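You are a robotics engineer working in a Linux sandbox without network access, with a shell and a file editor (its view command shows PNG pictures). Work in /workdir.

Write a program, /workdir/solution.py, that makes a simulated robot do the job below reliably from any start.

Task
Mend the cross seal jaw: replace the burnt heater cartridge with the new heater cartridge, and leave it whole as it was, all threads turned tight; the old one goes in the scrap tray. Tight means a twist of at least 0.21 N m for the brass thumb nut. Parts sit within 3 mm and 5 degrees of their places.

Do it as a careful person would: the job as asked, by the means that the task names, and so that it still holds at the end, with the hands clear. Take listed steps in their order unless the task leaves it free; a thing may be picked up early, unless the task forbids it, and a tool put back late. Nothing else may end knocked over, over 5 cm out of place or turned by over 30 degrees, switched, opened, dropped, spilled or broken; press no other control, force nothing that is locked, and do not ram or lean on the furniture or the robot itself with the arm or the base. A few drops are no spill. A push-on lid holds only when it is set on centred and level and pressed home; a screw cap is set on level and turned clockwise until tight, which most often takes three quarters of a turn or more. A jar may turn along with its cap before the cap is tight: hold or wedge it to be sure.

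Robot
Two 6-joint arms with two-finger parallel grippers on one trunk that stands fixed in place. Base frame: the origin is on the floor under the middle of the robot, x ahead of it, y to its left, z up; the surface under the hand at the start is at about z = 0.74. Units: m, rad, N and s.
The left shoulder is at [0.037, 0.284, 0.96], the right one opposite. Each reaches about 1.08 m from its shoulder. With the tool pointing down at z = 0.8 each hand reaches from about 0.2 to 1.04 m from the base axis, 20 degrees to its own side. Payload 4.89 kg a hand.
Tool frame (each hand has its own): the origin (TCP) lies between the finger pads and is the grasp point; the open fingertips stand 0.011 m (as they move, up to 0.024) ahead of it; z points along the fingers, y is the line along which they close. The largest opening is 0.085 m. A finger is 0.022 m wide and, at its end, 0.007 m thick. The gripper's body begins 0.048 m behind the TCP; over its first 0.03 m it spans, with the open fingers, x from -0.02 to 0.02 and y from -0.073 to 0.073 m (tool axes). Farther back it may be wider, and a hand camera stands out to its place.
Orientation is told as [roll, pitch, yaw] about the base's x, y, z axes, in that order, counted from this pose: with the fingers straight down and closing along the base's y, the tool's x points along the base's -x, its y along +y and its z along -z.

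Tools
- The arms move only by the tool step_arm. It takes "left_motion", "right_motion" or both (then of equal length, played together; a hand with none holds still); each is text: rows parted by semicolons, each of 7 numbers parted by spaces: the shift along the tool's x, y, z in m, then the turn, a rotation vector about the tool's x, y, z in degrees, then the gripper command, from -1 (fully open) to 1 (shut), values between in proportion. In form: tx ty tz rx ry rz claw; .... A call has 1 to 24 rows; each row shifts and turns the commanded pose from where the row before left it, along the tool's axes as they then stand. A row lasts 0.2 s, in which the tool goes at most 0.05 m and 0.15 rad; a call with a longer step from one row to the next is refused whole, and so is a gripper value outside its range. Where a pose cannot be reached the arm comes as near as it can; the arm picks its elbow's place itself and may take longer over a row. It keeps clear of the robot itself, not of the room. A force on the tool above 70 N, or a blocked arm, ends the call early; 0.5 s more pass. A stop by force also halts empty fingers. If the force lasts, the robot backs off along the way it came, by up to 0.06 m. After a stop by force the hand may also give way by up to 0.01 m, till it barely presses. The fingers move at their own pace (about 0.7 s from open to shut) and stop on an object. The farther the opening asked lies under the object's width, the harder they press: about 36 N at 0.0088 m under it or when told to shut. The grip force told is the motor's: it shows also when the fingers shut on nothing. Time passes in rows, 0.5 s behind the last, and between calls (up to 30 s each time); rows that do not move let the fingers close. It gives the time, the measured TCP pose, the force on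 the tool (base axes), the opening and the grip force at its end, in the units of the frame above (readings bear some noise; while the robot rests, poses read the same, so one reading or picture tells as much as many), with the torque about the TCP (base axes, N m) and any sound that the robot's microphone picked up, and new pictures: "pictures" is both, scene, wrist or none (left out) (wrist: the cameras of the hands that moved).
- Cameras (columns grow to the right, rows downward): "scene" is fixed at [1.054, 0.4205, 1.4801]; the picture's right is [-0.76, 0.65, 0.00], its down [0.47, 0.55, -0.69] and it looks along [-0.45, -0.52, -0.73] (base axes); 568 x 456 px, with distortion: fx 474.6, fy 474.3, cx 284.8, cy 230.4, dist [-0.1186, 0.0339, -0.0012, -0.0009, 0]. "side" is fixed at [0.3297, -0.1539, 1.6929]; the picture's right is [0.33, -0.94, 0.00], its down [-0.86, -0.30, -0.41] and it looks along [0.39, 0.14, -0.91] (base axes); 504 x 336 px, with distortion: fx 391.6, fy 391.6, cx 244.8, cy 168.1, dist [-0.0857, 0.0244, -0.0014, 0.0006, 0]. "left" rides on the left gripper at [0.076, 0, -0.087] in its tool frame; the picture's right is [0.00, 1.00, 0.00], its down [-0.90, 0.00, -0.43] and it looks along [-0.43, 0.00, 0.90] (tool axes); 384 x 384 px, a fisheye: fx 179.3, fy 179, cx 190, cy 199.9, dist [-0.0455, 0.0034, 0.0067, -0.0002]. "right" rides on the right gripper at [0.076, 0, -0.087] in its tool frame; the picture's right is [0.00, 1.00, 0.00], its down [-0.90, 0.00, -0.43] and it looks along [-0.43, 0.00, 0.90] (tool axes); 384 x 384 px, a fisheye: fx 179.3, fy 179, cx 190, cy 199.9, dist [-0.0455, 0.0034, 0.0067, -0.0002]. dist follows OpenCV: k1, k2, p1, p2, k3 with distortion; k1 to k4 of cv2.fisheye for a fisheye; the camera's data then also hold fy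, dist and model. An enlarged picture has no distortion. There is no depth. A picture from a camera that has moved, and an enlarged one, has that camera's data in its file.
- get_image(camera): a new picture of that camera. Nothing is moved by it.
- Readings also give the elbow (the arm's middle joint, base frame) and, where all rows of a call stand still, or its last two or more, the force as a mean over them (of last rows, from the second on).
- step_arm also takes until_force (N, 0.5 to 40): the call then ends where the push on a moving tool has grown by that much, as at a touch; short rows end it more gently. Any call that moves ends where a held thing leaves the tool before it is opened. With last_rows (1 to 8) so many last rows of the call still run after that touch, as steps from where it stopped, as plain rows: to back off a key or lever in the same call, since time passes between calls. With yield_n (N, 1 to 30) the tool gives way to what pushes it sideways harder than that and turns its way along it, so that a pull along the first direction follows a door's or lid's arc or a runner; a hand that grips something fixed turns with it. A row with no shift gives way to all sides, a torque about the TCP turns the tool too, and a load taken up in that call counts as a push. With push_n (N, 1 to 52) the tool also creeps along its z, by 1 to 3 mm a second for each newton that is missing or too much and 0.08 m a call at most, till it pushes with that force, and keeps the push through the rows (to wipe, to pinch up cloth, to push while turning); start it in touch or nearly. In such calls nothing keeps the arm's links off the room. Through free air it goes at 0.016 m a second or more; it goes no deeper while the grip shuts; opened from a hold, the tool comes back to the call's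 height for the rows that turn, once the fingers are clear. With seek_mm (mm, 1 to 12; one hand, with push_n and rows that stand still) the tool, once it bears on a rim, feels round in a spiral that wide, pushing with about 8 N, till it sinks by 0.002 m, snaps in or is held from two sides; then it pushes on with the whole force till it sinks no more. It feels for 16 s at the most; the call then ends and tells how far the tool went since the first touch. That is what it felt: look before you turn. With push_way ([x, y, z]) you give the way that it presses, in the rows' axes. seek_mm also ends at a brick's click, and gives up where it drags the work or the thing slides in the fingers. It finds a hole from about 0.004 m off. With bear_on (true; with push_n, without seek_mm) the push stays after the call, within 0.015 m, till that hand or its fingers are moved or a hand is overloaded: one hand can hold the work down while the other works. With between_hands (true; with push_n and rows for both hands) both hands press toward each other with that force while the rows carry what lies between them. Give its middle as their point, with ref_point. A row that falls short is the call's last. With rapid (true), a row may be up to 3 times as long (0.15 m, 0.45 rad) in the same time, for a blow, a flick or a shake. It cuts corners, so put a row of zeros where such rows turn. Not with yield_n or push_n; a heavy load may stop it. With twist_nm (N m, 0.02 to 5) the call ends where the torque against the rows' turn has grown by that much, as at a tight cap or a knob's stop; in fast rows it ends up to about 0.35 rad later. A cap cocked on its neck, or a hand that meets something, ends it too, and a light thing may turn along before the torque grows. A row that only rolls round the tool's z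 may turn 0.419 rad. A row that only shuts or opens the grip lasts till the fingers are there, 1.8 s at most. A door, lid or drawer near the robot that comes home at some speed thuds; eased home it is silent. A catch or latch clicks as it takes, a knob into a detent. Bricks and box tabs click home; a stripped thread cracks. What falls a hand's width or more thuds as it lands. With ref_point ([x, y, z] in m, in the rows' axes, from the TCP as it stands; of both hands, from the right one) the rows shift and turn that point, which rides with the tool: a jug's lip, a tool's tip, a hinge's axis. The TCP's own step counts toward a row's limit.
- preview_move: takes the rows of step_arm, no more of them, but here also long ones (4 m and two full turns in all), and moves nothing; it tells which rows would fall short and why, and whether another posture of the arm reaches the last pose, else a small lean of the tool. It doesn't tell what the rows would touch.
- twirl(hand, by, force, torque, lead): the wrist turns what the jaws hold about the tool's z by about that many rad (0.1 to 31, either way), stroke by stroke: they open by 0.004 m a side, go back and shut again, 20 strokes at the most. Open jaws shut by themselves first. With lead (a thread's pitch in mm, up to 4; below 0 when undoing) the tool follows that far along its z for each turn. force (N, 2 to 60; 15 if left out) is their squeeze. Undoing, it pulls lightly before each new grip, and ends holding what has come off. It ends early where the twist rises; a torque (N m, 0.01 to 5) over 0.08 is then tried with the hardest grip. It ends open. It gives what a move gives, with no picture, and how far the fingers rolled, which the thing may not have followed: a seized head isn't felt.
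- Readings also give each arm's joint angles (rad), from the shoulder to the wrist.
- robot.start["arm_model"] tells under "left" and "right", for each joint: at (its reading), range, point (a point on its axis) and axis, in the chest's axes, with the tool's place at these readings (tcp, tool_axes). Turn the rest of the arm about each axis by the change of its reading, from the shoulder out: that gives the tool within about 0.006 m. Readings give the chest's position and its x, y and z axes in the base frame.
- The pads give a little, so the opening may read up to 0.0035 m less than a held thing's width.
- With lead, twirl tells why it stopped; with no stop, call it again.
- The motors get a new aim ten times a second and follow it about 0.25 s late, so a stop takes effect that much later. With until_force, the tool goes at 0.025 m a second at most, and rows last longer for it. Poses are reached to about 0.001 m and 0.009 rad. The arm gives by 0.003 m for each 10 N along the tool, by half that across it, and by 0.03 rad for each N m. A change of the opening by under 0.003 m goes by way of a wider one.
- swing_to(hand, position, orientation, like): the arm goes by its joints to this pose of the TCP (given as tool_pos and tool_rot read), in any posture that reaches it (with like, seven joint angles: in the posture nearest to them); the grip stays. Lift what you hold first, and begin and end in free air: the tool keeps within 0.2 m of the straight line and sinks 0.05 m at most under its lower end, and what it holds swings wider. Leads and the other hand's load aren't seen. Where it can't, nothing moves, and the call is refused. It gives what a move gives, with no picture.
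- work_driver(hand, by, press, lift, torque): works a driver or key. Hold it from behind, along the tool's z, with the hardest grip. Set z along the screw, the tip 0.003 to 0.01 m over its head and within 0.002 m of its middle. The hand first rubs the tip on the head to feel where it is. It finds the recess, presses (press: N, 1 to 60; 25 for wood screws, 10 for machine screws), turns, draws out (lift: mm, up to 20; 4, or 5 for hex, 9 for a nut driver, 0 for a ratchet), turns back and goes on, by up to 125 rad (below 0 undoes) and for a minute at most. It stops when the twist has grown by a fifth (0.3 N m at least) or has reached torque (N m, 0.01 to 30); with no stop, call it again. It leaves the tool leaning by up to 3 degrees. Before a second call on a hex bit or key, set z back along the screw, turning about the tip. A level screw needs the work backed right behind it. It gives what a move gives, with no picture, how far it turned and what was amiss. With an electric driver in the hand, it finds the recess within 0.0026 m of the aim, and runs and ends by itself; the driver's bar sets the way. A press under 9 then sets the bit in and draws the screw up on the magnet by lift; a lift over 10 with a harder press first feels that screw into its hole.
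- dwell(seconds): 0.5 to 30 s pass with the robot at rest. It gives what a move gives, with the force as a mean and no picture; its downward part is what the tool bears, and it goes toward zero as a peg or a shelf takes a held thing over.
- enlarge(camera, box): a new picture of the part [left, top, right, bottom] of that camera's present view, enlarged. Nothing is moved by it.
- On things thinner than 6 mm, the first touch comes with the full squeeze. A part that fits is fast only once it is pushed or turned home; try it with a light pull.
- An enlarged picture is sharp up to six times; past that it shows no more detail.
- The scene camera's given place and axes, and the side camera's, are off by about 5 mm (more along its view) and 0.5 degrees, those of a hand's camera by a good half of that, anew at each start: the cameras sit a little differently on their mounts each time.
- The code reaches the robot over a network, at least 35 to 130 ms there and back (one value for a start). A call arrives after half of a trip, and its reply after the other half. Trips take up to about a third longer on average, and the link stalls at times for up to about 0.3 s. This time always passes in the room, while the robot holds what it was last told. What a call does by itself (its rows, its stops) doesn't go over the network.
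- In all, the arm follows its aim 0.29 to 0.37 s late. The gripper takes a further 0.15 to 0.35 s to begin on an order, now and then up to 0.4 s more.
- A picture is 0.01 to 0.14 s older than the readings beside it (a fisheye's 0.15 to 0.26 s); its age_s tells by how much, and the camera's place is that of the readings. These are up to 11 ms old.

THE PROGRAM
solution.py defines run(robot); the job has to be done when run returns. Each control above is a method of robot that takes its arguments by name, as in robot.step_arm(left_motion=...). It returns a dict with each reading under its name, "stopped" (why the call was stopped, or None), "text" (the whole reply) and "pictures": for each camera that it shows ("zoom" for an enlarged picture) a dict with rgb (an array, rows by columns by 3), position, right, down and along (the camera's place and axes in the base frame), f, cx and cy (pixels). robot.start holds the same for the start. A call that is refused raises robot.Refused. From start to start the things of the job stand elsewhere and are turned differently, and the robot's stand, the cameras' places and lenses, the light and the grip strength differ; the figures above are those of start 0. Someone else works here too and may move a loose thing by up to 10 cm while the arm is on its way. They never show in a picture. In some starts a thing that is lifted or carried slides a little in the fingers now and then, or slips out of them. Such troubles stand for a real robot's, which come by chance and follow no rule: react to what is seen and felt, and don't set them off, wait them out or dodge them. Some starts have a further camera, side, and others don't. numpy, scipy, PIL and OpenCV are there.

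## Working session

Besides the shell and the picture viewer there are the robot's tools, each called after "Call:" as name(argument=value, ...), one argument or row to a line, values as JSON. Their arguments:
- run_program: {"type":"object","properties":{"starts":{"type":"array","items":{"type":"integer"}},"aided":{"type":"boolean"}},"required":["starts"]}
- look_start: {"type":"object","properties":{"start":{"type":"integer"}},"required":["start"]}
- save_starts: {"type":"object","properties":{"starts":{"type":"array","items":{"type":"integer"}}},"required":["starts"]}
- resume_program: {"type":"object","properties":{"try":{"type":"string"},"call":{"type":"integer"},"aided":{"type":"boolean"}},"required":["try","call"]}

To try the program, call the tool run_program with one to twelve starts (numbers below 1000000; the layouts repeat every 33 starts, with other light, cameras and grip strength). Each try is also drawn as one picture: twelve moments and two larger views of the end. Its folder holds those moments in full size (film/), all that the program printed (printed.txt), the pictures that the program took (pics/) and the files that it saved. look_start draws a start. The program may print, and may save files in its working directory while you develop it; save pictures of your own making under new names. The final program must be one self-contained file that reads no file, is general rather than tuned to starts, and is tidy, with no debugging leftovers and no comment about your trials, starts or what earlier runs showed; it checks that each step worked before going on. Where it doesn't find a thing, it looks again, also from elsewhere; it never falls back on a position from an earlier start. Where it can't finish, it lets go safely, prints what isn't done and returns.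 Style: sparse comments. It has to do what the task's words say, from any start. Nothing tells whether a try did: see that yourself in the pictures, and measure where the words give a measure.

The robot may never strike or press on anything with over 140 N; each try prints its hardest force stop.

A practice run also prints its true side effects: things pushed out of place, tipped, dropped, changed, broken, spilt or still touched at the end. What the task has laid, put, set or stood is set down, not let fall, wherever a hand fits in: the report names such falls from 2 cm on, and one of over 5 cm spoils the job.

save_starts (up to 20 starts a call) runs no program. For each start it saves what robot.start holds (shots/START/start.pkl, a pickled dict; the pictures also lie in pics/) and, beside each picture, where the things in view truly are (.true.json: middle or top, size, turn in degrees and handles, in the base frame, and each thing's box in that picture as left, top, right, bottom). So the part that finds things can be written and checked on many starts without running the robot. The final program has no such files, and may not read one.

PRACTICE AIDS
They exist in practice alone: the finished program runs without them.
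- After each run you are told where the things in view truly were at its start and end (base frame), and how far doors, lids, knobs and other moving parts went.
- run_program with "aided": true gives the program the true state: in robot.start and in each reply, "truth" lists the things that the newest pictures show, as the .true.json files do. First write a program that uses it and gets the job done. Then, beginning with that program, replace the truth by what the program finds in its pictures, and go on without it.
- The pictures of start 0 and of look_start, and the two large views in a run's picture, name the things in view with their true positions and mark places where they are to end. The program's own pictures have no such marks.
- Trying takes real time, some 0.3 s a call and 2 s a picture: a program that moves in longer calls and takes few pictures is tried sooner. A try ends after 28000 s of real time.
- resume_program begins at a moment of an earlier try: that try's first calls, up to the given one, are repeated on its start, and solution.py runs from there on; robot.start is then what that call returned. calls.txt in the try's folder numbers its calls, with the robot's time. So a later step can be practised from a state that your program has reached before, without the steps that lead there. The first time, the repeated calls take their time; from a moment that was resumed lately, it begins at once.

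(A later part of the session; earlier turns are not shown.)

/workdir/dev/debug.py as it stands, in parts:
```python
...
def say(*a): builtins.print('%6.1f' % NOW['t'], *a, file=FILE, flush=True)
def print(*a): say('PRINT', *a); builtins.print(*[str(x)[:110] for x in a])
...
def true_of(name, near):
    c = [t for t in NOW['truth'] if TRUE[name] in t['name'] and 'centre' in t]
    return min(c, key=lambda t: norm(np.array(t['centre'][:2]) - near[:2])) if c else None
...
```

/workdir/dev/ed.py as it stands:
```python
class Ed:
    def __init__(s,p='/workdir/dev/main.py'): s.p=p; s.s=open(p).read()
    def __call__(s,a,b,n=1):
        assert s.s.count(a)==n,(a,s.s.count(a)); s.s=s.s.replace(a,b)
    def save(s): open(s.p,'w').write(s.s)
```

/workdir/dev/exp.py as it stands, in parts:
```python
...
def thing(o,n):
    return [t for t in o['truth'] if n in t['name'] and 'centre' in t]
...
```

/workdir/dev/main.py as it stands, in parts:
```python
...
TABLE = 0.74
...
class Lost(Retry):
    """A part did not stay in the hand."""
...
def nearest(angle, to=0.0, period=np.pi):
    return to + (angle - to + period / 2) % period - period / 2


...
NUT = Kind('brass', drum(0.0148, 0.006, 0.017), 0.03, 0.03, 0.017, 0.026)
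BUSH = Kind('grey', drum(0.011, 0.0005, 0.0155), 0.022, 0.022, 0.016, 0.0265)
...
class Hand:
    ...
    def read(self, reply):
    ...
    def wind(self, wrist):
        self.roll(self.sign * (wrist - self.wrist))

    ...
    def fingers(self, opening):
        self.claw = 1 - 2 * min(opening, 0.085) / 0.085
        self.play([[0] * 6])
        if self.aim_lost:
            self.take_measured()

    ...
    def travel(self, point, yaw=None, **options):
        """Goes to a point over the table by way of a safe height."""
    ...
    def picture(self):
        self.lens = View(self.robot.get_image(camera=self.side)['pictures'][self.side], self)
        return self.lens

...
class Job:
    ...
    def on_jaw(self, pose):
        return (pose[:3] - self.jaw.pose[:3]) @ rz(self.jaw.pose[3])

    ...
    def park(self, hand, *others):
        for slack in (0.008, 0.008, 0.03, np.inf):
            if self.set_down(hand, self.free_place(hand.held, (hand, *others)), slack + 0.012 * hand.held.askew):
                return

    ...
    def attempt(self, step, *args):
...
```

```bash
cd /workdir; cat > dev/sheet.py <<'EOF'
import cv2, numpy as np, sys, json
size,cols=int(sys.argv[1]),int(sys.argv[2]); ims=[]
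for a in sys.argv[3:]:
    r,l=a.split(':')
    for n in l.split(','):
        f=f'/workdir/runs/{r}/pics/{n}.png'
        im=cv2.resize(cv2.imread(f),(size,size),interpolation=cv2.INTER_AREA); cv2.putText(im,r[9:]+':'+n,(3,14),0,0.5,(0,255,255),1); ims.append(im)
ims+=[ims[0]*0]*(-len(ims)%cols)
cv2.imwrite('/workdir/view/a.png',np.vstack([np.hstack(ims[i:i+cols]) for i in range(0,len(ims),cols)]))
EOF
python3 dev/sheet.py 320 4 041_start2012:392_zoom,407_zoom,421_zoom,423_zoom,426_left,428_left,430_left,440_zoom; awk '$1>=345 && $1<=380' runs/041_start2012/calls.txt | tr '\n' ';'; for n in 392_zoom 407_zoom 421_zoom 423_zoom; do python3 -c "
import json;j=json.load(open('runs/041_start2012/pics/$n.json'));print(j['position'])"; done
```

```text
345 546.7 s step_arm;346 546.8 s enlarge;347 547.8 s step_arm;348 549.2 s step_arm;349 550.1 s step_arm;350 551.6 s step_arm;351 553.5 s step_arm;352 554.4 s step_arm;353 555.3 s step_arm;354 556.1 s step_arm;355 557.0 s step_arm;356 558.5 s step_arm;357 560.2 s step_arm;358 562.3 s step_arm;359 563.7 s step_arm;360 565.4 s step_arm;361 565.5 s enlarge;362 568.7 s step_arm;363 570.2 s step_arm;364 571.0 s step_arm;365 571.9 s step_arm;366 574.4 s step_arm;367 575.7 s step_arm;368 577.2 s step_arm;369 579.1 s step_arm;370 580.4 s step_arm;371 581.5 s step_arm;372 585.1 s step_arm;373 586.8 s step_arm;374 586.9 s enlarge;375 588.7 s step_arm;376 588.8 s enlarge;377 592.3 s step_arm;378 594.6 s step_arm;379 594.7 s get_image;380 597.3 s step_arm;[0.5619, -0.1435, 0.9566]
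[0.6025, -0.0477, 0.9568]
[0.6021, -0.0471, 0.9564]
[0.6021, -0.0471, 0.9564]
```

View /workdir/view/a.png

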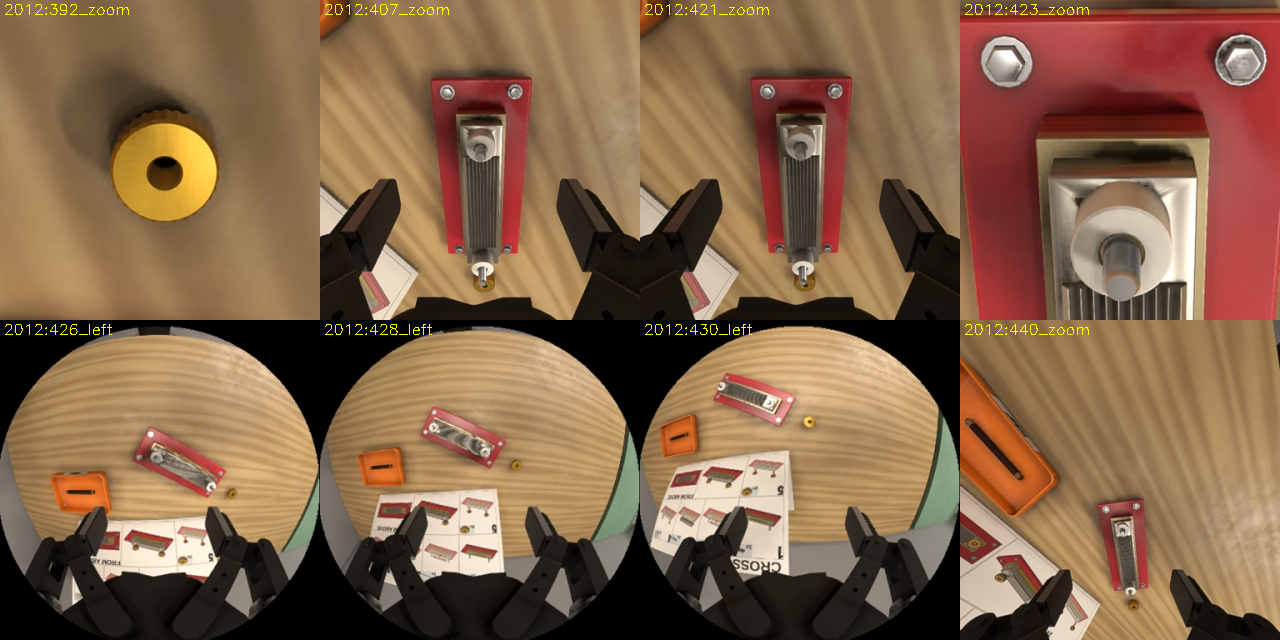

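```bash
cd /workdir; python3 dev/sheet.py 300 5 041_start2018:475_zoom,488_zoom,508_zoom,522_zoom,540_zoom,555_zoom,573_zoom,588_zoom,603_zoom,605_zoom,609_left,611_zoom,613_zoom,663_zoom,671_zoom,692_zoom,694_zoom,709_zoom,726_zoom,736_zoom; awk '$1>=420 && $1<=475' runs/041_start2018/calls.txt | awk '{printf "%s:%s ", $1,$2}'
```

```text
420:724.3 421:725.6 422:726.6 423:729.5 424:732.1 425:732.2 426:733.3 427:735.1 428:736.0 429:737.6 430:739.5 431:740.5 432:742.7 433:744.5 434:746.5 435:748.6 436:750.2 437:752.0 438:752.1 439:754.4 440:755.9 441:756.9 442:757.8 443:758.8 444:759.8 445:760.8 446:763.5 447:764.8 448:767.0 449:771.0 450:772.6 451:776.5 452:778.3 453:780.2 454:781.3 455:784.5 456:786.2 457:786.5 458:788.7 459:790.3 460:791.3 461:792.2 462:794.8 463:796.1 464:797.7 465:799.7 466:801.0 467:802.3 468:805.0 469:806.8 470:806.9 471:809.2 472:811.0 473:811.9 474:812.9 475:813.8 
```

View /workdir/view/a.png

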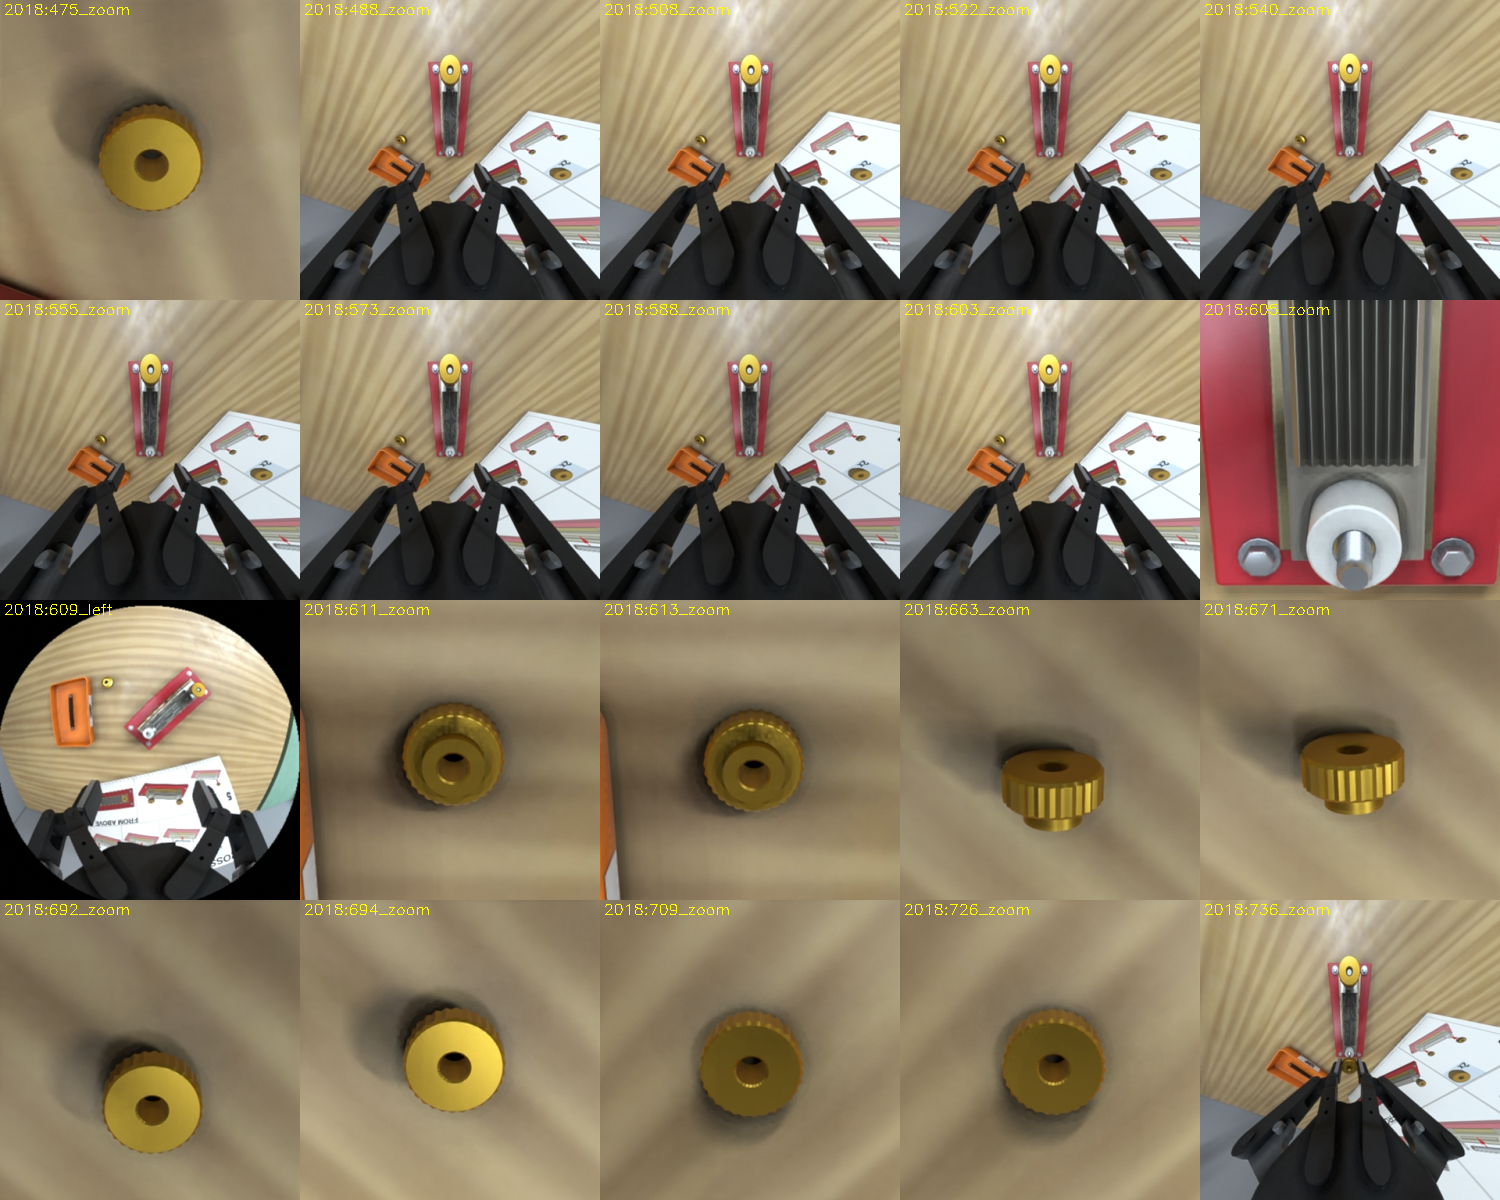

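```bash
cd /workdir; cat > /tmp/seq.py <<'EOF'
import sys,glob,json,numpy as np
for r in sys.argv[1:]:
    out=[]
    for f in sorted(glob.glob(f'/workdir/runs/{r}/pics/*.json')):
        j=json.load(open(f)); n=f.split('/')[-1][:-5]
        if int(n[:3])>200: out.append('%s(%.2f %.2f)'%(n,*j['position'][:2]))
    print(r,' '.join(out))
EOF
python3 /tmp/seq.py 040_start2010 041_start2014 041_start2020 040_start2001 040_start2006 040_start2003 040_start2011
```

```text
040_start2010 210_zoom(0.64 0.09) 230_zoom(0.64 0.09) 252_zoom(0.56 -0.06) 268_zoom(0.56 -0.07) 271_right(0.55 -0.10) 274_zoom(0.62 -0.05) 276_zoom(0.62 -0.05) 291_zoom(0.85 -0.28) 300_zoom(0.85 -0.28) 307_zoom(0.74 0.22) 323_zoom(0.64 0.10) 346_zoom(0.62 0.22) 356_zoom(0.64 0.09) 375_zoom(0.53 0.03) 388_zoom(0.57 0.12) 399_zoom(0.63 -0.03) 411_zoom(0.70 0.06) 423_zoom(0.52 0.07) 437_zoom(0.58 0.12) 488_zoom(0.78 0.06) 499_zoom(0.70 0.07)
041_start2014 208_zoom(0.84 0.06) 228_zoom(0.84 -0.01) 248_zoom(0.84 -0.01) 272_zoom(0.60 0.05) 287_zoom(0.59 0.05) 290_right(0.55 0.12) 293_zoom(0.61 0.13) 295_zoom(0.61 0.13) 302_zoom(0.60 0.13) 325_zoom(0.59 0.05) 341_zoom(0.94 -0.18) 351_zoom(0.94 -0.18) 356_zoom(0.78 0.21) 372_zoom(0.84 -0.01) 397_zoom(0.63 -0.06) 409_zoom(0.84 -0.01) 433_zoom(0.68 -0.15) 445_zoom(0.84 -0.08) 456_zoom(0.70 0.14) 468_zoom(0.84 0.06) 480_zoom(0.71 -0.08) 491_zoom(0.84 -0.08) 543_zoom(0.70 0.06) 556_zoom(0.84 0.06) 607_zoom(0.84 -0.01)
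041_start2020 210_zoom(0.87 0.21) 231_zoom(0.87 0.21) 258_zoom(0.64 0.07) 273_zoom(0.64 0.06) 276_right(0.57 -0.01) 280_zoom(0.63 0.14) 282_zoom(0.63 0.14) 296_zoom(0.84 -0.28) 305_zoom(0.84 -0.28) 312_zoom(0.72 -0.01) 325_zoom(0.87 0.21) 349_zoom(0.67 0.25) 362_zoom(0.87 0.21) 380_zoom(0.75 0.34) 390_zoom(0.86 0.27) 402_zoom(0.72 0.04) 413_zoom(0.87 0.14) 426_zoom(0.83 0.23) 438_zoom(0.86 0.28) 489_zoom(0.74 0.11) 501_zoom(0.87 0.14)
040_start2001 211_zoom(0.61 0.10) 229_zoom(0.61 0.10) 253_zoom(0.51 -0.01) 269_zoom(0.84 -0.28) 279_zoom(0.85 -0.28) 285_zoom(0.85 0.16) 299_zoom(0.85 0.16) 302_left(0.80 0.12) 305_zoom(0.85 0.11) 307_zoom(0.85 0.11) 320_zoom(0.62 0.10) 344_zoom(0.65 0.23) 355_zoom(0.61 0.10) 373_zoom(0.49 0.09) 383_zoom(0.57 0.16) 394_zoom(0.73 0.13) 404_zoom(0.66 0.05) 419_zoom(0.53 0.11) 432_zoom(0.57 0.16) 484_zoom(0.60 -0.15) 496_zoom(0.66 0.05)
040_start2006 201_zoom(0.86 0.20) 219_zoom(0.80 0.18) 240_zoom(0.80 0.18) 262_zoom(0.60 0.03) 264_zoom(0.61 0.03) 280_zoom(0.89 -0.27) 290_zoom(0.89 -0.27) 295_zoom(0.78 0.33) 309_zoom(0.80 0.18) 334_zoom(0.66 0.22) 346_zoom(0.80 0.18) 363_zoom(0.71 0.04) 373_zoom(0.73 0.16) 384_zoom(0.78 0.27) 395_zoom(0.86 0.20) 406_zoom(0.68 0.08) 418_zoom(0.73 0.15) 474_zoom(0.74 0.21) 486_zoom(0.74 0.21) 489_left(0.69 0.28) 492_zoom(0.73 0.33) 494_zoom(0.73 0.33) 504_zoom(0.86 0.20) 552_zoom(0.80 0.18)
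040_start2003 208_zoom(0.70 -0.02) 227_zoom(0.70 -0.03) 255_zoom(0.52 -0.15) 268_zoom(0.74 -0.27) 277_zoom(0.74 -0.28) 284_zoom(0.64 0.20) 300_zoom(0.70 -0.02) 320_zoom(0.70 -0.02) 341_zoom(0.67 0.18) 354_zoom(0.70 -0.02) 378_zoom(0.53 0.05) 390_zoom(0.70 -0.02) 414_zoom(0.60 -0.17) 427_zoom(0.67 -0.09) 441_zoom(0.74 0.15) 451_zoom(0.73 0.04) 464_zoom(0.58 -0.05) 474_zoom(0.67 -0.09) 525_zoom(0.63 0.07) 537_zoom(0.72 0.04)
040_start2011 207_zoom(0.81 0.02) 225_zoom(0.81 0.02) 250_zoom(0.62 -0.05) 266_zoom(0.84 -0.28) 275_zoom(0.84 -0.28) 281_zoom(0.74 0.26) 295_zoom(0.81 0.02) 312_zoom(0.81 0.02) 336_zoom(0.78 0.28) 350_zoom(0.81 0.03) 375_zoom(0.61 -0.01) 386_zoom(0.82 0.03) 404_zoom(0.69 -0.10) 414_zoom(0.78 -0.03) 427_zoom(0.68 0.11) 437_zoom(0.85 0.08) 448_zoom(0.71 0.02) 459_zoom(0.78 -0.03) 509_zoom(0.77 0.13) 520_zoom(0.85 0.08)
```

```bash
cd /workdir; python3 /tmp/seq.py 040_start2007; python3 dev/sheet.py 400 4 040_start2003:284_zoom,300_zoom,320_zoom,354_zoom 040_start2011:281_zoom,295_zoom,312_zoom,350_zoom
```

```text
040_start2007 207_zoom(0.79 0.02) 227_zoom(0.79 0.03) 255_zoom(0.61 -0.18) 269_zoom(0.85 -0.28) 279_zoom(0.85 -0.28) 286_zoom(0.65 0.17) 299_zoom(0.79 0.02) 317_zoom(0.79 0.02) 336_zoom(0.73 0.19) 339_left(0.68 0.27) 343_zoom(0.72 0.12) 345_zoom(0.72 0.12) 354_zoom(0.72 0.12) 377_zoom(0.72 0.12) 380_left(0.67 0.19) 384_zoom(0.71 0.12) 386_zoom(0.71 0.12) 395_zoom(0.70 0.12) 418_zoom(0.70 0.12) 432_zoom(0.79 0.02) 455_zoom(0.60 0.01) 467_zoom(0.79 0.02) 486_zoom(0.70 -0.13) 497_zoom(0.78 -0.04) 509_zoom(0.71 0.11) 513_left(0.65 0.18) 515_zoom(0.62 0.18) 517_zoom(0.62 0.18) 529_zoom(0.81 0.09) 542_zoom(0.67 -0.01) 553_zoom(0.78 -0.04) 603_zoom(0.81 0.20) 615_zoom(0.81 0.09)
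```

View /workdir/view/a.png

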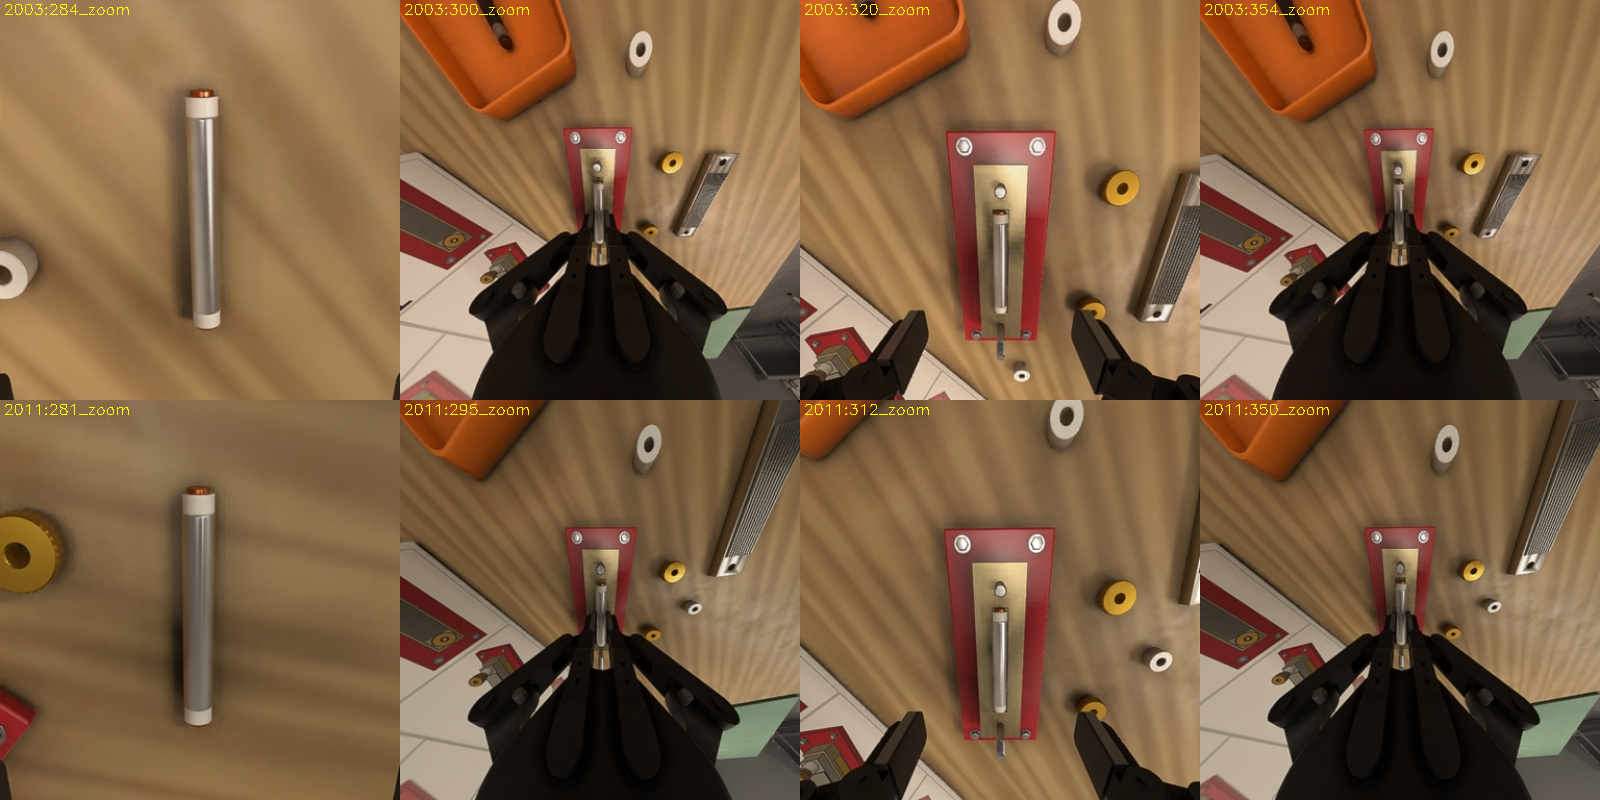

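```bash
cd /workdir/dev; cp main.py main_v5.py; cat > /tmp/e.py <<'EOF'
from ed import Ed
rep=Ed()
rep("""        if not (0.01 if thing.askew else width - 0.004) < hand.width < width + 0.006:
""","""        least = 0.01 if thing.askew and not thing.fitted else width - 0.004
        if not least < hand.width < width + 0.006:
""")
rep("""        yield 'put the jaw back where it stood', self.put_back
        yield 'take the hands away', self.stand_back


def run(robot):
    job = Job(robot)
    steps = list(job.steps())
    try:
        while steps:
            job.attempt(*steps[0][1:])
            steps.pop(0)
        print('Done: the new cartridge is in, both nuts are tight, the burnt one is in the scrap tray.')
    except (Failed, robot.Refused) as trouble:
        print('Stopped: %s. Not done: %s.' % (trouble, '; '.join(step[0] for step in steps)))
        with suppress(Failed, robot.Refused):
            job.attempt(job.stand_back)
""","""        yield 'put the jaw back if it was moved', self.put_back

    def work(self, *steps):
        \"\"\"Takes the steps in order; gives the names of those left undone.\"\"\"
        for done, step in enumerate(steps):
            try:
                self.attempt(*step[1:])
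            except (Failed, self.robot.Refused) as trouble:
                print('Stopped: %s.' % trouble)
                return [step[0] for step in steps[done:]]
        return []


def run(robot):
    job = Job(robot)
    undone = job.work(*job.steps()) + job.work(('take the hands away', job.stand_back))
    if undone:
        print('Not done: %s.' % '; '.join(undone))
    else:
        print('Done: the new cartridge is in, both nuts are tight, the burnt one is in the scrap tray.')
""")
rep("from contextlib import suppress\n","")
rep.save()
EOF
PYTHONPATH=.:$PYTHONPATH python3 /tmp/e.py; grep -n suppress main.py; cat x_slip.py; cat mk.sh
```

```text
_lift2 = Job.lift
RNG = {}
def lift(job, hand, thing):
    was = thing.fitted
    _lift2(job, hand, thing)
    rng = RNG.setdefault('r', np.random.default_rng(int(job.jaw.pose[0] * 1e7)))
    if RNG.get('n', 0) < 4 and not thing.fallen and rng.random() < 0.45 and thing.name not in RNG:
        RNG['n'] = RNG.get('n', 0) + 1; RNG[thing.name] = 1
        if thing.slim: to = hand.aim[:2] + rng.uniform(0, 0.03) * rz(job.jaw.pose[3])[:2, 1] * (1 if was else 0)
        else: to = (hand.aim[:2] if was else job.home(thing)[:2]) + rng.uniform(0.0, 0.07) * rz(rng.uniform(0, 6.28))[:2, 0]
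        hand.go([*to, hand.aim[2]])
        claw, hand.claw = hand.claw, 1 - 2 * (hand.width + 0.006) / 0.085
        hand.play([[0] * 6] * 6); hand.claw = claw; hand.play([[0] * 6] * 4); hand.take_measured()
        hand.picture(); t = true_of(thing.name, hand.pos)
        say('INJECT', thing.name, 'over', job.on_jaw(hand.pos)[:2] * 1000, t and (job.on_jaw(np.array(t['centre'])) * 1000, t['tilt']))
        hand.check_held()
Job.lift = lift
cd /workdir && cat dev/main.py dev/debug.py "$@" > solution.py
```

```bash
cd /workdir; cat > dev/x_gone.py <<'EOF'

_insert = Job.insert
ONCE = {}
def insert(job, hand, *a):
    thing = hand.held
    if thing.name in ONCE or thing.slim: return _insert(job, hand, *a)
    ONCE[thing.name] = 1
    if thing.kind is NUT: hand.wind(0)
    at, yaw = hand.aim.copy(), hand.yaw
    if int(job.jaw.pose[0] * 1e6) % 3 or thing.kind is BUSH:
        job.park(hand); hand.travel(at, yaw); say('GONE', thing.name)
    else:
        hand.held = None; hand.fingers(hand.width + 0.006); hand.picture(); t = true_of(thing.name, hand.pos)
        say('DROPPED', thing.name, t and (job.on_jaw(np.array(t['centre'])) * 1000, t['tilt']))
    thing.pose = np.array([*hand.pos[:2], TABLE, nearest(hand.yaw)])
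    raise Lost(thing, 'was taken')
Job.insert = insert
EOF
sh dev/mk.sh dev/x_gone.py; python3 -c "import solution"
```

```text
(no output)
```

Call:
run_program(
  starts=[2018,2012,2003,2008,2016,2021],
  aided=true,
)

```text
start 2018: the program ran to its end; ended at 1184 s after 693 calls; force stops 0; side effects: none; picture: runs/042_start2018/film.png
truly, at the start (base frame, m): spare jaw block middle [0.708, 0.211, 0.78], turned -45.0 degrees; new heater cartridge middle [0.707, 0.447, 0.746], turned 142.0 degrees; ribbed crimp bar middle [0.708, 0.211, 0.784], turned -45.0 degrees; ceramic bush middle [0.66, 0.259, 0.798], turned -45.0 degrees; ceramic bush middle [0.756, 0.162, 0.798], turned -45.0 degrees; brass thumb nut middle [0.66, 0.259, 0.814], turned -45.0 degrees; brass thumb nut middle [0.756, 0.162, 0.814], turned -45.0 degrees; scrap tray top [0.706, -0.039, 0.744], turned 179.0 degrees; scrap tray middle [0.706, -0.039, 0.756], turned 179.0 degrees
truly, at the end (base frame, m): spare jaw block middle [0.708, 0.211, 0.78], turned -45.0 degrees; new heater cartridge middle [0.708, 0.211, 0.779], turned 135.0 degrees; ribbed crimp bar middle [0.708, 0.211, 0.784], turned -45.0 degrees; ceramic bush middle [0.66, 0.259, 0.798], turned -91.0 degrees; ceramic bush middle [0.755, 0.162, 0.798], turned -45.0 degrees; brass thumb nut middle [0.66, 0.259, 0.814], turned 42.0 degrees; brass thumb nut middle [0.755, 0.162, 0.814], turned 147.0 degrees; burnt heater cartridge middle [0.703, -0.039, 0.75], turned -1.0 degrees; scrap tray top [0.706, -0.039, 0.744], turned 179.0 degrees
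the crimp bar was taken; trying again
the fingers missed the crimp bar; trying again
the ceramic bush was taken; trying again
the fingers missed the ceramic bush; trying again
the thumb nut was taken; trying again
the fingers missed the thumb nut; trying again
Done: the new cartridge is in, both nuts are tight, the burnt one is in the scrap tray.

start 2012: the program ran to its end; ended at 1196 s after 722 calls; force stops 0; side effects: none; picture: runs/042_start2012/film.png
truly, at the start (base frame, m): spare jaw block middle [0.671, 0.079, 0.78], turned -118.0 degrees; new heater cartridge middle [0.522, 0.192, 0.746], turned -58.0 degrees; ribbed crimp bar middle [0.671, 0.079, 0.784], turned -118.0 degrees; ceramic bush middle [0.703, 0.139, 0.798], turned -118.0 degrees; ceramic bush middle [0.64, 0.019, 0.798], turned -118.0 degrees; brass thumb nut middle [0.703, 0.139, 0.814], turned -118.0 degrees; brass thumb nut middle [0.64, 0.019, 0.814], turned -118.0 degrees; scrap tray top [0.745, -0.2, 0.744], turned -90.0 degrees; scrap tray middle [0.745, -0.2, 0.756], turned -90.0 degrees
truly, at the end (base frame, m): spare jaw block middle [0.671, 0.079, 0.78], turned -118.0 degrees; new heater cartridge middle [0.671, 0.08, 0.779], turned 62.0 degrees; ribbed crimp bar middle [0.671, 0.079, 0.784], turned -118.0 degrees; ceramic bush middle [0.703, 0.139, 0.798], turned -118.0 degrees; ceramic bush middle [0.64, 0.019, 0.798], turned -51.0 degrees; brass thumb nut middle [0.703, 0.139, 0.814], turned 69.0 degrees; brass thumb nut middle [0.639, 0.019, 0.814], turned -17.0 degrees; burnt heater cartridge middle [0.745, -0.203, 0.75], turned -90.0 degrees; scrap tray top [0.745, -0.2, 0.744], turned -90.0 degrees; scrap tray middle [0.745, -0.2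, 0.756], turned -90.0 degrees
the crimp bar was taken; trying again
the fingers missed the crimp bar; trying again
the ceramic bush was taken; trying again
the fingers missed the ceramic bush; trying again
the thumb nut was taken; trying again
Done: the new cartridge is in, both nuts are tight, the burnt one is in the scrap tray.

start 2003: the program ran to its end; ended at 1167 s after 749 calls; force stops 0; side effects: none; picture: runs/042_start2003/film.png
truly, at the start (base frame, m): spare jaw block middle [0.728, 0.046, 0.78], turned -112.0 degrees; new heater cartridge middle [0.69, 0.255, 0.746], turned -131.0 degrees; ribbed crimp bar middle [0.728, 0.046, 0.784], turned -112.0 degrees; ceramic bush middle [0.754, 0.109, 0.798], turned -112.0 degrees; ceramic bush middle [0.703, -0.017, 0.798], turned -112.0 degrees; brass thumb nut middle [0.754, 0.109, 0.814], turned -112.0 degrees; brass thumb nut middle [0.703, -0.017, 0.814], turned -112.0 degrees; scrap tray top [0.745, -0.2, 0.744], turned -90.0 degrees; scrap tray middle [0.745, -0.2, 0.756], turned -90.0 degrees
truly, at the end (base frame, m): spare jaw block middle [0.728, 0.046, 0.78], turned -112.0 degrees; new heater cartridge middle [0.727, 0.045, 0.779], turned -112.0 degrees; ribbed crimp bar middle [0.727, 0.046, 0.784], turned -112.0 degrees; ceramic bush middle [0.753, 0.109, 0.798], turned -113.0 degrees; ceramic bush middle [0.703, -0.017, 0.798], turned 23.0 degrees; brass thumb nut middle [0.754, 0.109, 0.814], turned 75.0 degrees; brass thumb nut middle [0.703, -0.017, 0.814], turned 145.0 degrees; burnt heater cartridge middle [0.743, -0.201, 0.75], turned -90.0 degrees; scrap tray top [0.745, -0.2, 0.744], turned -90.0 degrees; scrap tray middle [0.745, -0.2, 0.756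], turned -90.0 degrees
the crimp bar was taken; trying again
the fingers missed the crimp bar; trying again
the fingers missed the ceramic bush; trying again
the ceramic bush was taken; trying again
the fingers missed the ceramic bush; trying again
the thumb nut was taken; trying again
the fingers missed the thumb nut; trying again
Done: the new cartridge is in, both nuts are tight, the burnt one is in the scrap tray.

start 2008: the program ran to its end; ended at 1219 s after 696 calls; force stops 0; side effects: none; picture: runs/042_start2008/film.png
truly, at the start (base frame, m): spare jaw block middle [0.834, 0.125, 0.78], turned -37.0 degrees; new heater cartridge middle [0.725, 0.275, 0.746], turned -167.0 degrees; ribbed crimp bar middle [0.834, 0.125, 0.784], turned -37.0 degrees; ceramic bush middle [0.78, 0.166, 0.798], turned -37.0 degrees; ceramic bush middle [0.888, 0.084, 0.798], turned -37.0 degrees; brass thumb nut middle [0.78, 0.166, 0.814], turned -37.0 degrees; brass thumb nut middle [0.888, 0.084, 0.814], turned -37.0 degrees; scrap tray top [0.845, -0.2, 0.744], turned -90.0 degrees
truly, at the end (base frame, m): spare jaw block middle [0.834, 0.125, 0.78], turned -37.0 degrees; new heater cartridge middle [0.834, 0.124, 0.779], turned 142.0 degrees; ribbed crimp bar middle [0.834, 0.126, 0.784], turned -37.0 degrees; ceramic bush middle [0.78, 0.167, 0.798], turned -74.0 degrees; ceramic bush middle [0.888, 0.083, 0.798], turned -37.0 degrees; brass thumb nut middle [0.78, 0.166, 0.814], turned 42.0 degrees; brass thumb nut middle [0.888, 0.084, 0.814], turned 144.0 degrees; burnt heater cartridge middle [0.847, -0.203, 0.75], turned 90.0 degrees; scrap tray top [0.844, -0.2, 0.744], turned -90.0 degrees
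the crimp bar was taken; trying again
the ceramic bush was taken; trying again
the fingers missed the ceramic bush; trying again
the thumb nut was taken; trying again
the fingers missed the thumb nut; trying again
Done: the new cartridge is in, both nuts are tight, the burnt one is in the scrap tray.

start 2016: the program ran to its end; ended at 1176 s after 710 calls; force stops 0; side effects: none; picture: runs/042_start2016/film.png
truly, at the start (base frame, m): spare jaw block middle [0.673, 0.019, 0.78], turned -133.0 degrees; new heater cartridge middle [0.582, 0.231, 0.746], turned -167.0 degrees; ribbed crimp bar middle [0.673, 0.019, 0.784], turned -133.0 degrees; ceramic bush middle [0.719, 0.069, 0.798], turned -133.0 degrees; ceramic bush middle [0.627, -0.031, 0.798], turned -133.0 degrees; brass thumb nut middle [0.719, 0.069, 0.814], turned -133.0 degrees; brass thumb nut middle [0.627, -0.031, 0.814], turned -133.0 degrees; scrap tray top [0.795, -0.25, 0.744], turned -90.0 degrees; scrap tray middle [0.795, -0.25, 0.756], turned -90.0 degrees
truly, at the end (base frame, m): spare jaw block middle [0.673, 0.019, 0.78], turned -133.0 degrees; new heater cartridge middle [0.673, 0.019, 0.779], turned -132.0 degrees; ribbed crimp bar middle [0.673, 0.019, 0.784], turned -133.0 degrees; ceramic bush middle [0.718, 0.069, 0.798], turned -133.0 degrees; ceramic bush middle [0.626, -0.031, 0.798], turned -84.0 degrees; brass thumb nut middle [0.719, 0.069, 0.814], turned 57.0 degrees; brass thumb nut middle [0.626, -0.031, 0.814], turned -57.0 degrees; burnt heater cartridge middle [0.8, -0.252, 0.75], turned -90.0 degrees; scrap tray top [0.795, -0.25, 0.744], turned -90.0 degrees; scrap tray middle [0.795, -0.25, 0.756], turned -90.0 degrees
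the crimp bar was taken; trying again
the ceramic bush was taken; trying again
the fingers missed the ceramic bush; trying again
the thumb nut was taken; trying again
the fingers missed the thumb nut; trying again
the fingers missed the thumb nut; trying again
Done: the new cartridge is in, both nuts are tight, the burnt one is in the scrap tray.

start 2021: the program ran to its end; ended at 1248 s after 735 calls; force stops 0; side effects: none; picture: runs/042_start2021/film.png
truly, at the start (base frame, m): spare jaw block middle [0.633, 0.138, 0.78], turned -74.0 degrees; new heater cartridge middle [0.761, 0.178, 0.746], turned -93.0 degrees; ribbed crimp bar middle [0.633, 0.138, 0.784], turned -74.0 degrees; ceramic bush middle [0.614, 0.203, 0.798], turned -74.0 degrees; ceramic bush middle [0.651, 0.072, 0.798], turned -74.0 degrees; brass thumb nut middle [0.614, 0.203, 0.814], turned -74.0 degrees; brass thumb nut middle [0.651, 0.072, 0.814], turned -74.0 degrees; scrap tray top [0.745, -0.2, 0.744], turned -90.0 degrees; scrap tray middle [0.745, -0.2, 0.756], turned -90.0 degrees
truly, at the end (base frame, m): spare jaw block middle [0.632, 0.138, 0.78], turned -74.0 degrees; new heater cartridge middle [0.632, 0.138, 0.779], turned 105.0 degrees; ribbed crimp bar middle [0.632, 0.137, 0.784], turned -75.0 degrees; ceramic bush middle [0.614, 0.203, 0.798], turned 172.0 degrees; ceramic bush middle [0.65, 0.072, 0.798], turned -74.0 degrees; brass thumb nut middle [0.614, 0.203, 0.814], turned -126.0 degrees; brass thumb nut middle [0.651, 0.072, 0.814], turned 107.0 degrees; burnt heater cartridge middle [0.71, -0.171, 0.751], turned 91.0 degrees; scrap tray top [0.74, -0.2, 0.744], turned -89.0 degrees; scrap tray middle [0.74, -0.2, 0.756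], turned -89.0 degrees
the burnt cartridge slipped out of the fingers; trying again
the fingers met something on the way to the burnt cartridge; trying again
the crimp bar was taken; trying again
the crimp bar slipped out of the fingers; trying again
the ceramic bush was taken; trying again
the fingers missed the ceramic bush; trying again
the thumb nut was taken; trying again
the fingers missed the thumb nut; trying again
the thumb nut slipped out of the fingers; trying again
Done: the new cartridge is in, both nuts are tight, the burnt one is in the scrap tray.
```

```bash
cd /workdir; cp dev/main.py solution.py; python3 - <<'EOF'
import ast,re,collections
src=open('solution.py').read(); t=ast.parse(src)
words=collections.Counter(re.findall(r'[A-Za-z_]\w*',src))
defs=[n.name for n in ast.walk(t) if isinstance(n,(ast.FunctionDef,ast.ClassDef))]
defs+=[n.id for n in ast.walk(t) if isinstance(n,ast.Name) and isinstance(n.ctx,ast.Store)]
defs+=[n.attr for n in ast.walk(t) if isinstance(n,ast.Attribute) and isinstance(n.ctx,ast.Store)]
defs+=[a.asname or a.name for n in ast.walk(t) if isinstance(n,(ast.Import,ast.ImportFrom)) for a in n.names]
print('once only:',sorted({d for d in defs if words[d]<2}))
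for f in ast.walk(t):
    if isinstance(f,ast.FunctionDef):
        st={n.id for n in ast.walk(f) if isinstance(n,ast.Name) and isinstance(n.ctx,ast.Store)}|{a.arg for a in f.args.args}
        ld={n.id for n in ast.walk(f) if isinstance(n,ast.Name) and isinstance(n.ctx,ast.Load)}
        if st-ld-{'_','self'}: print(f.name,st-ld)
print(max(map(len,src.split('\n'))), len(src.split('\n')))
EOF
grep -n "open(\|truth\|pickle\|#" solution.py; tail -32 solution.py
```

```text
once only: ['run']
139 1142
83:# body is the convex shape seen in that colour, to within blur; grip is the TCP's height over the underside
117:# Seeing
212:            seen &= points[:, 2] > 0.015  # its glossy wall mirrors the table
319:# Moving
528:    # Finding
700:    # Taking and setting down
887:    # Righting a fallen part
940:    # Fitting
1011:    # The jaw itself
1050:    # The steps
                    part.missed = [self.home(part)[:2]] if part.fitted else []
                    part.fallen = not part.slim
        raise Failed('it went wrong again and again')

    def steps(self):
        yield 'find the scrap tray', self.find_tray
        yield 'find the jaw and the new cartridge', self.survey
        for thing in (*self.nuts, *self.bushes, self.bar):
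            yield 'take off the ' + thing.name, self.take_off, thing
        yield 'put the burnt cartridge in the scrap tray', self.scrap
        for thing in (self.new, self.bar, *self.bushes, *self.nuts):
            yield 'fit the ' + thing.name, self.put_on, thing
        yield 'put the jaw back if it was moved', self.put_back

    def work(self, *steps):
        """Takes the steps in order; gives the names of those left undone."""
        for done, step in enumerate(steps):
            try:
                self.attempt(*step[1:])
            except (Failed, self.robot.Refused) as trouble:
                print('Stopped: %s.' % trouble)
                return [step[0] for step in steps[done:]]
        return []


def run(robot):
    job = Job(robot)
    undone = job.work(*job.steps()) + job.work(('take the hands away', job.stand_back))
    if undone:
        print('Not done: %s.' % '; '.join(undone))
    else:
        print('Done: the new cartridge is in, both nuts are tight, the burnt one is in the scrap tray.')
```

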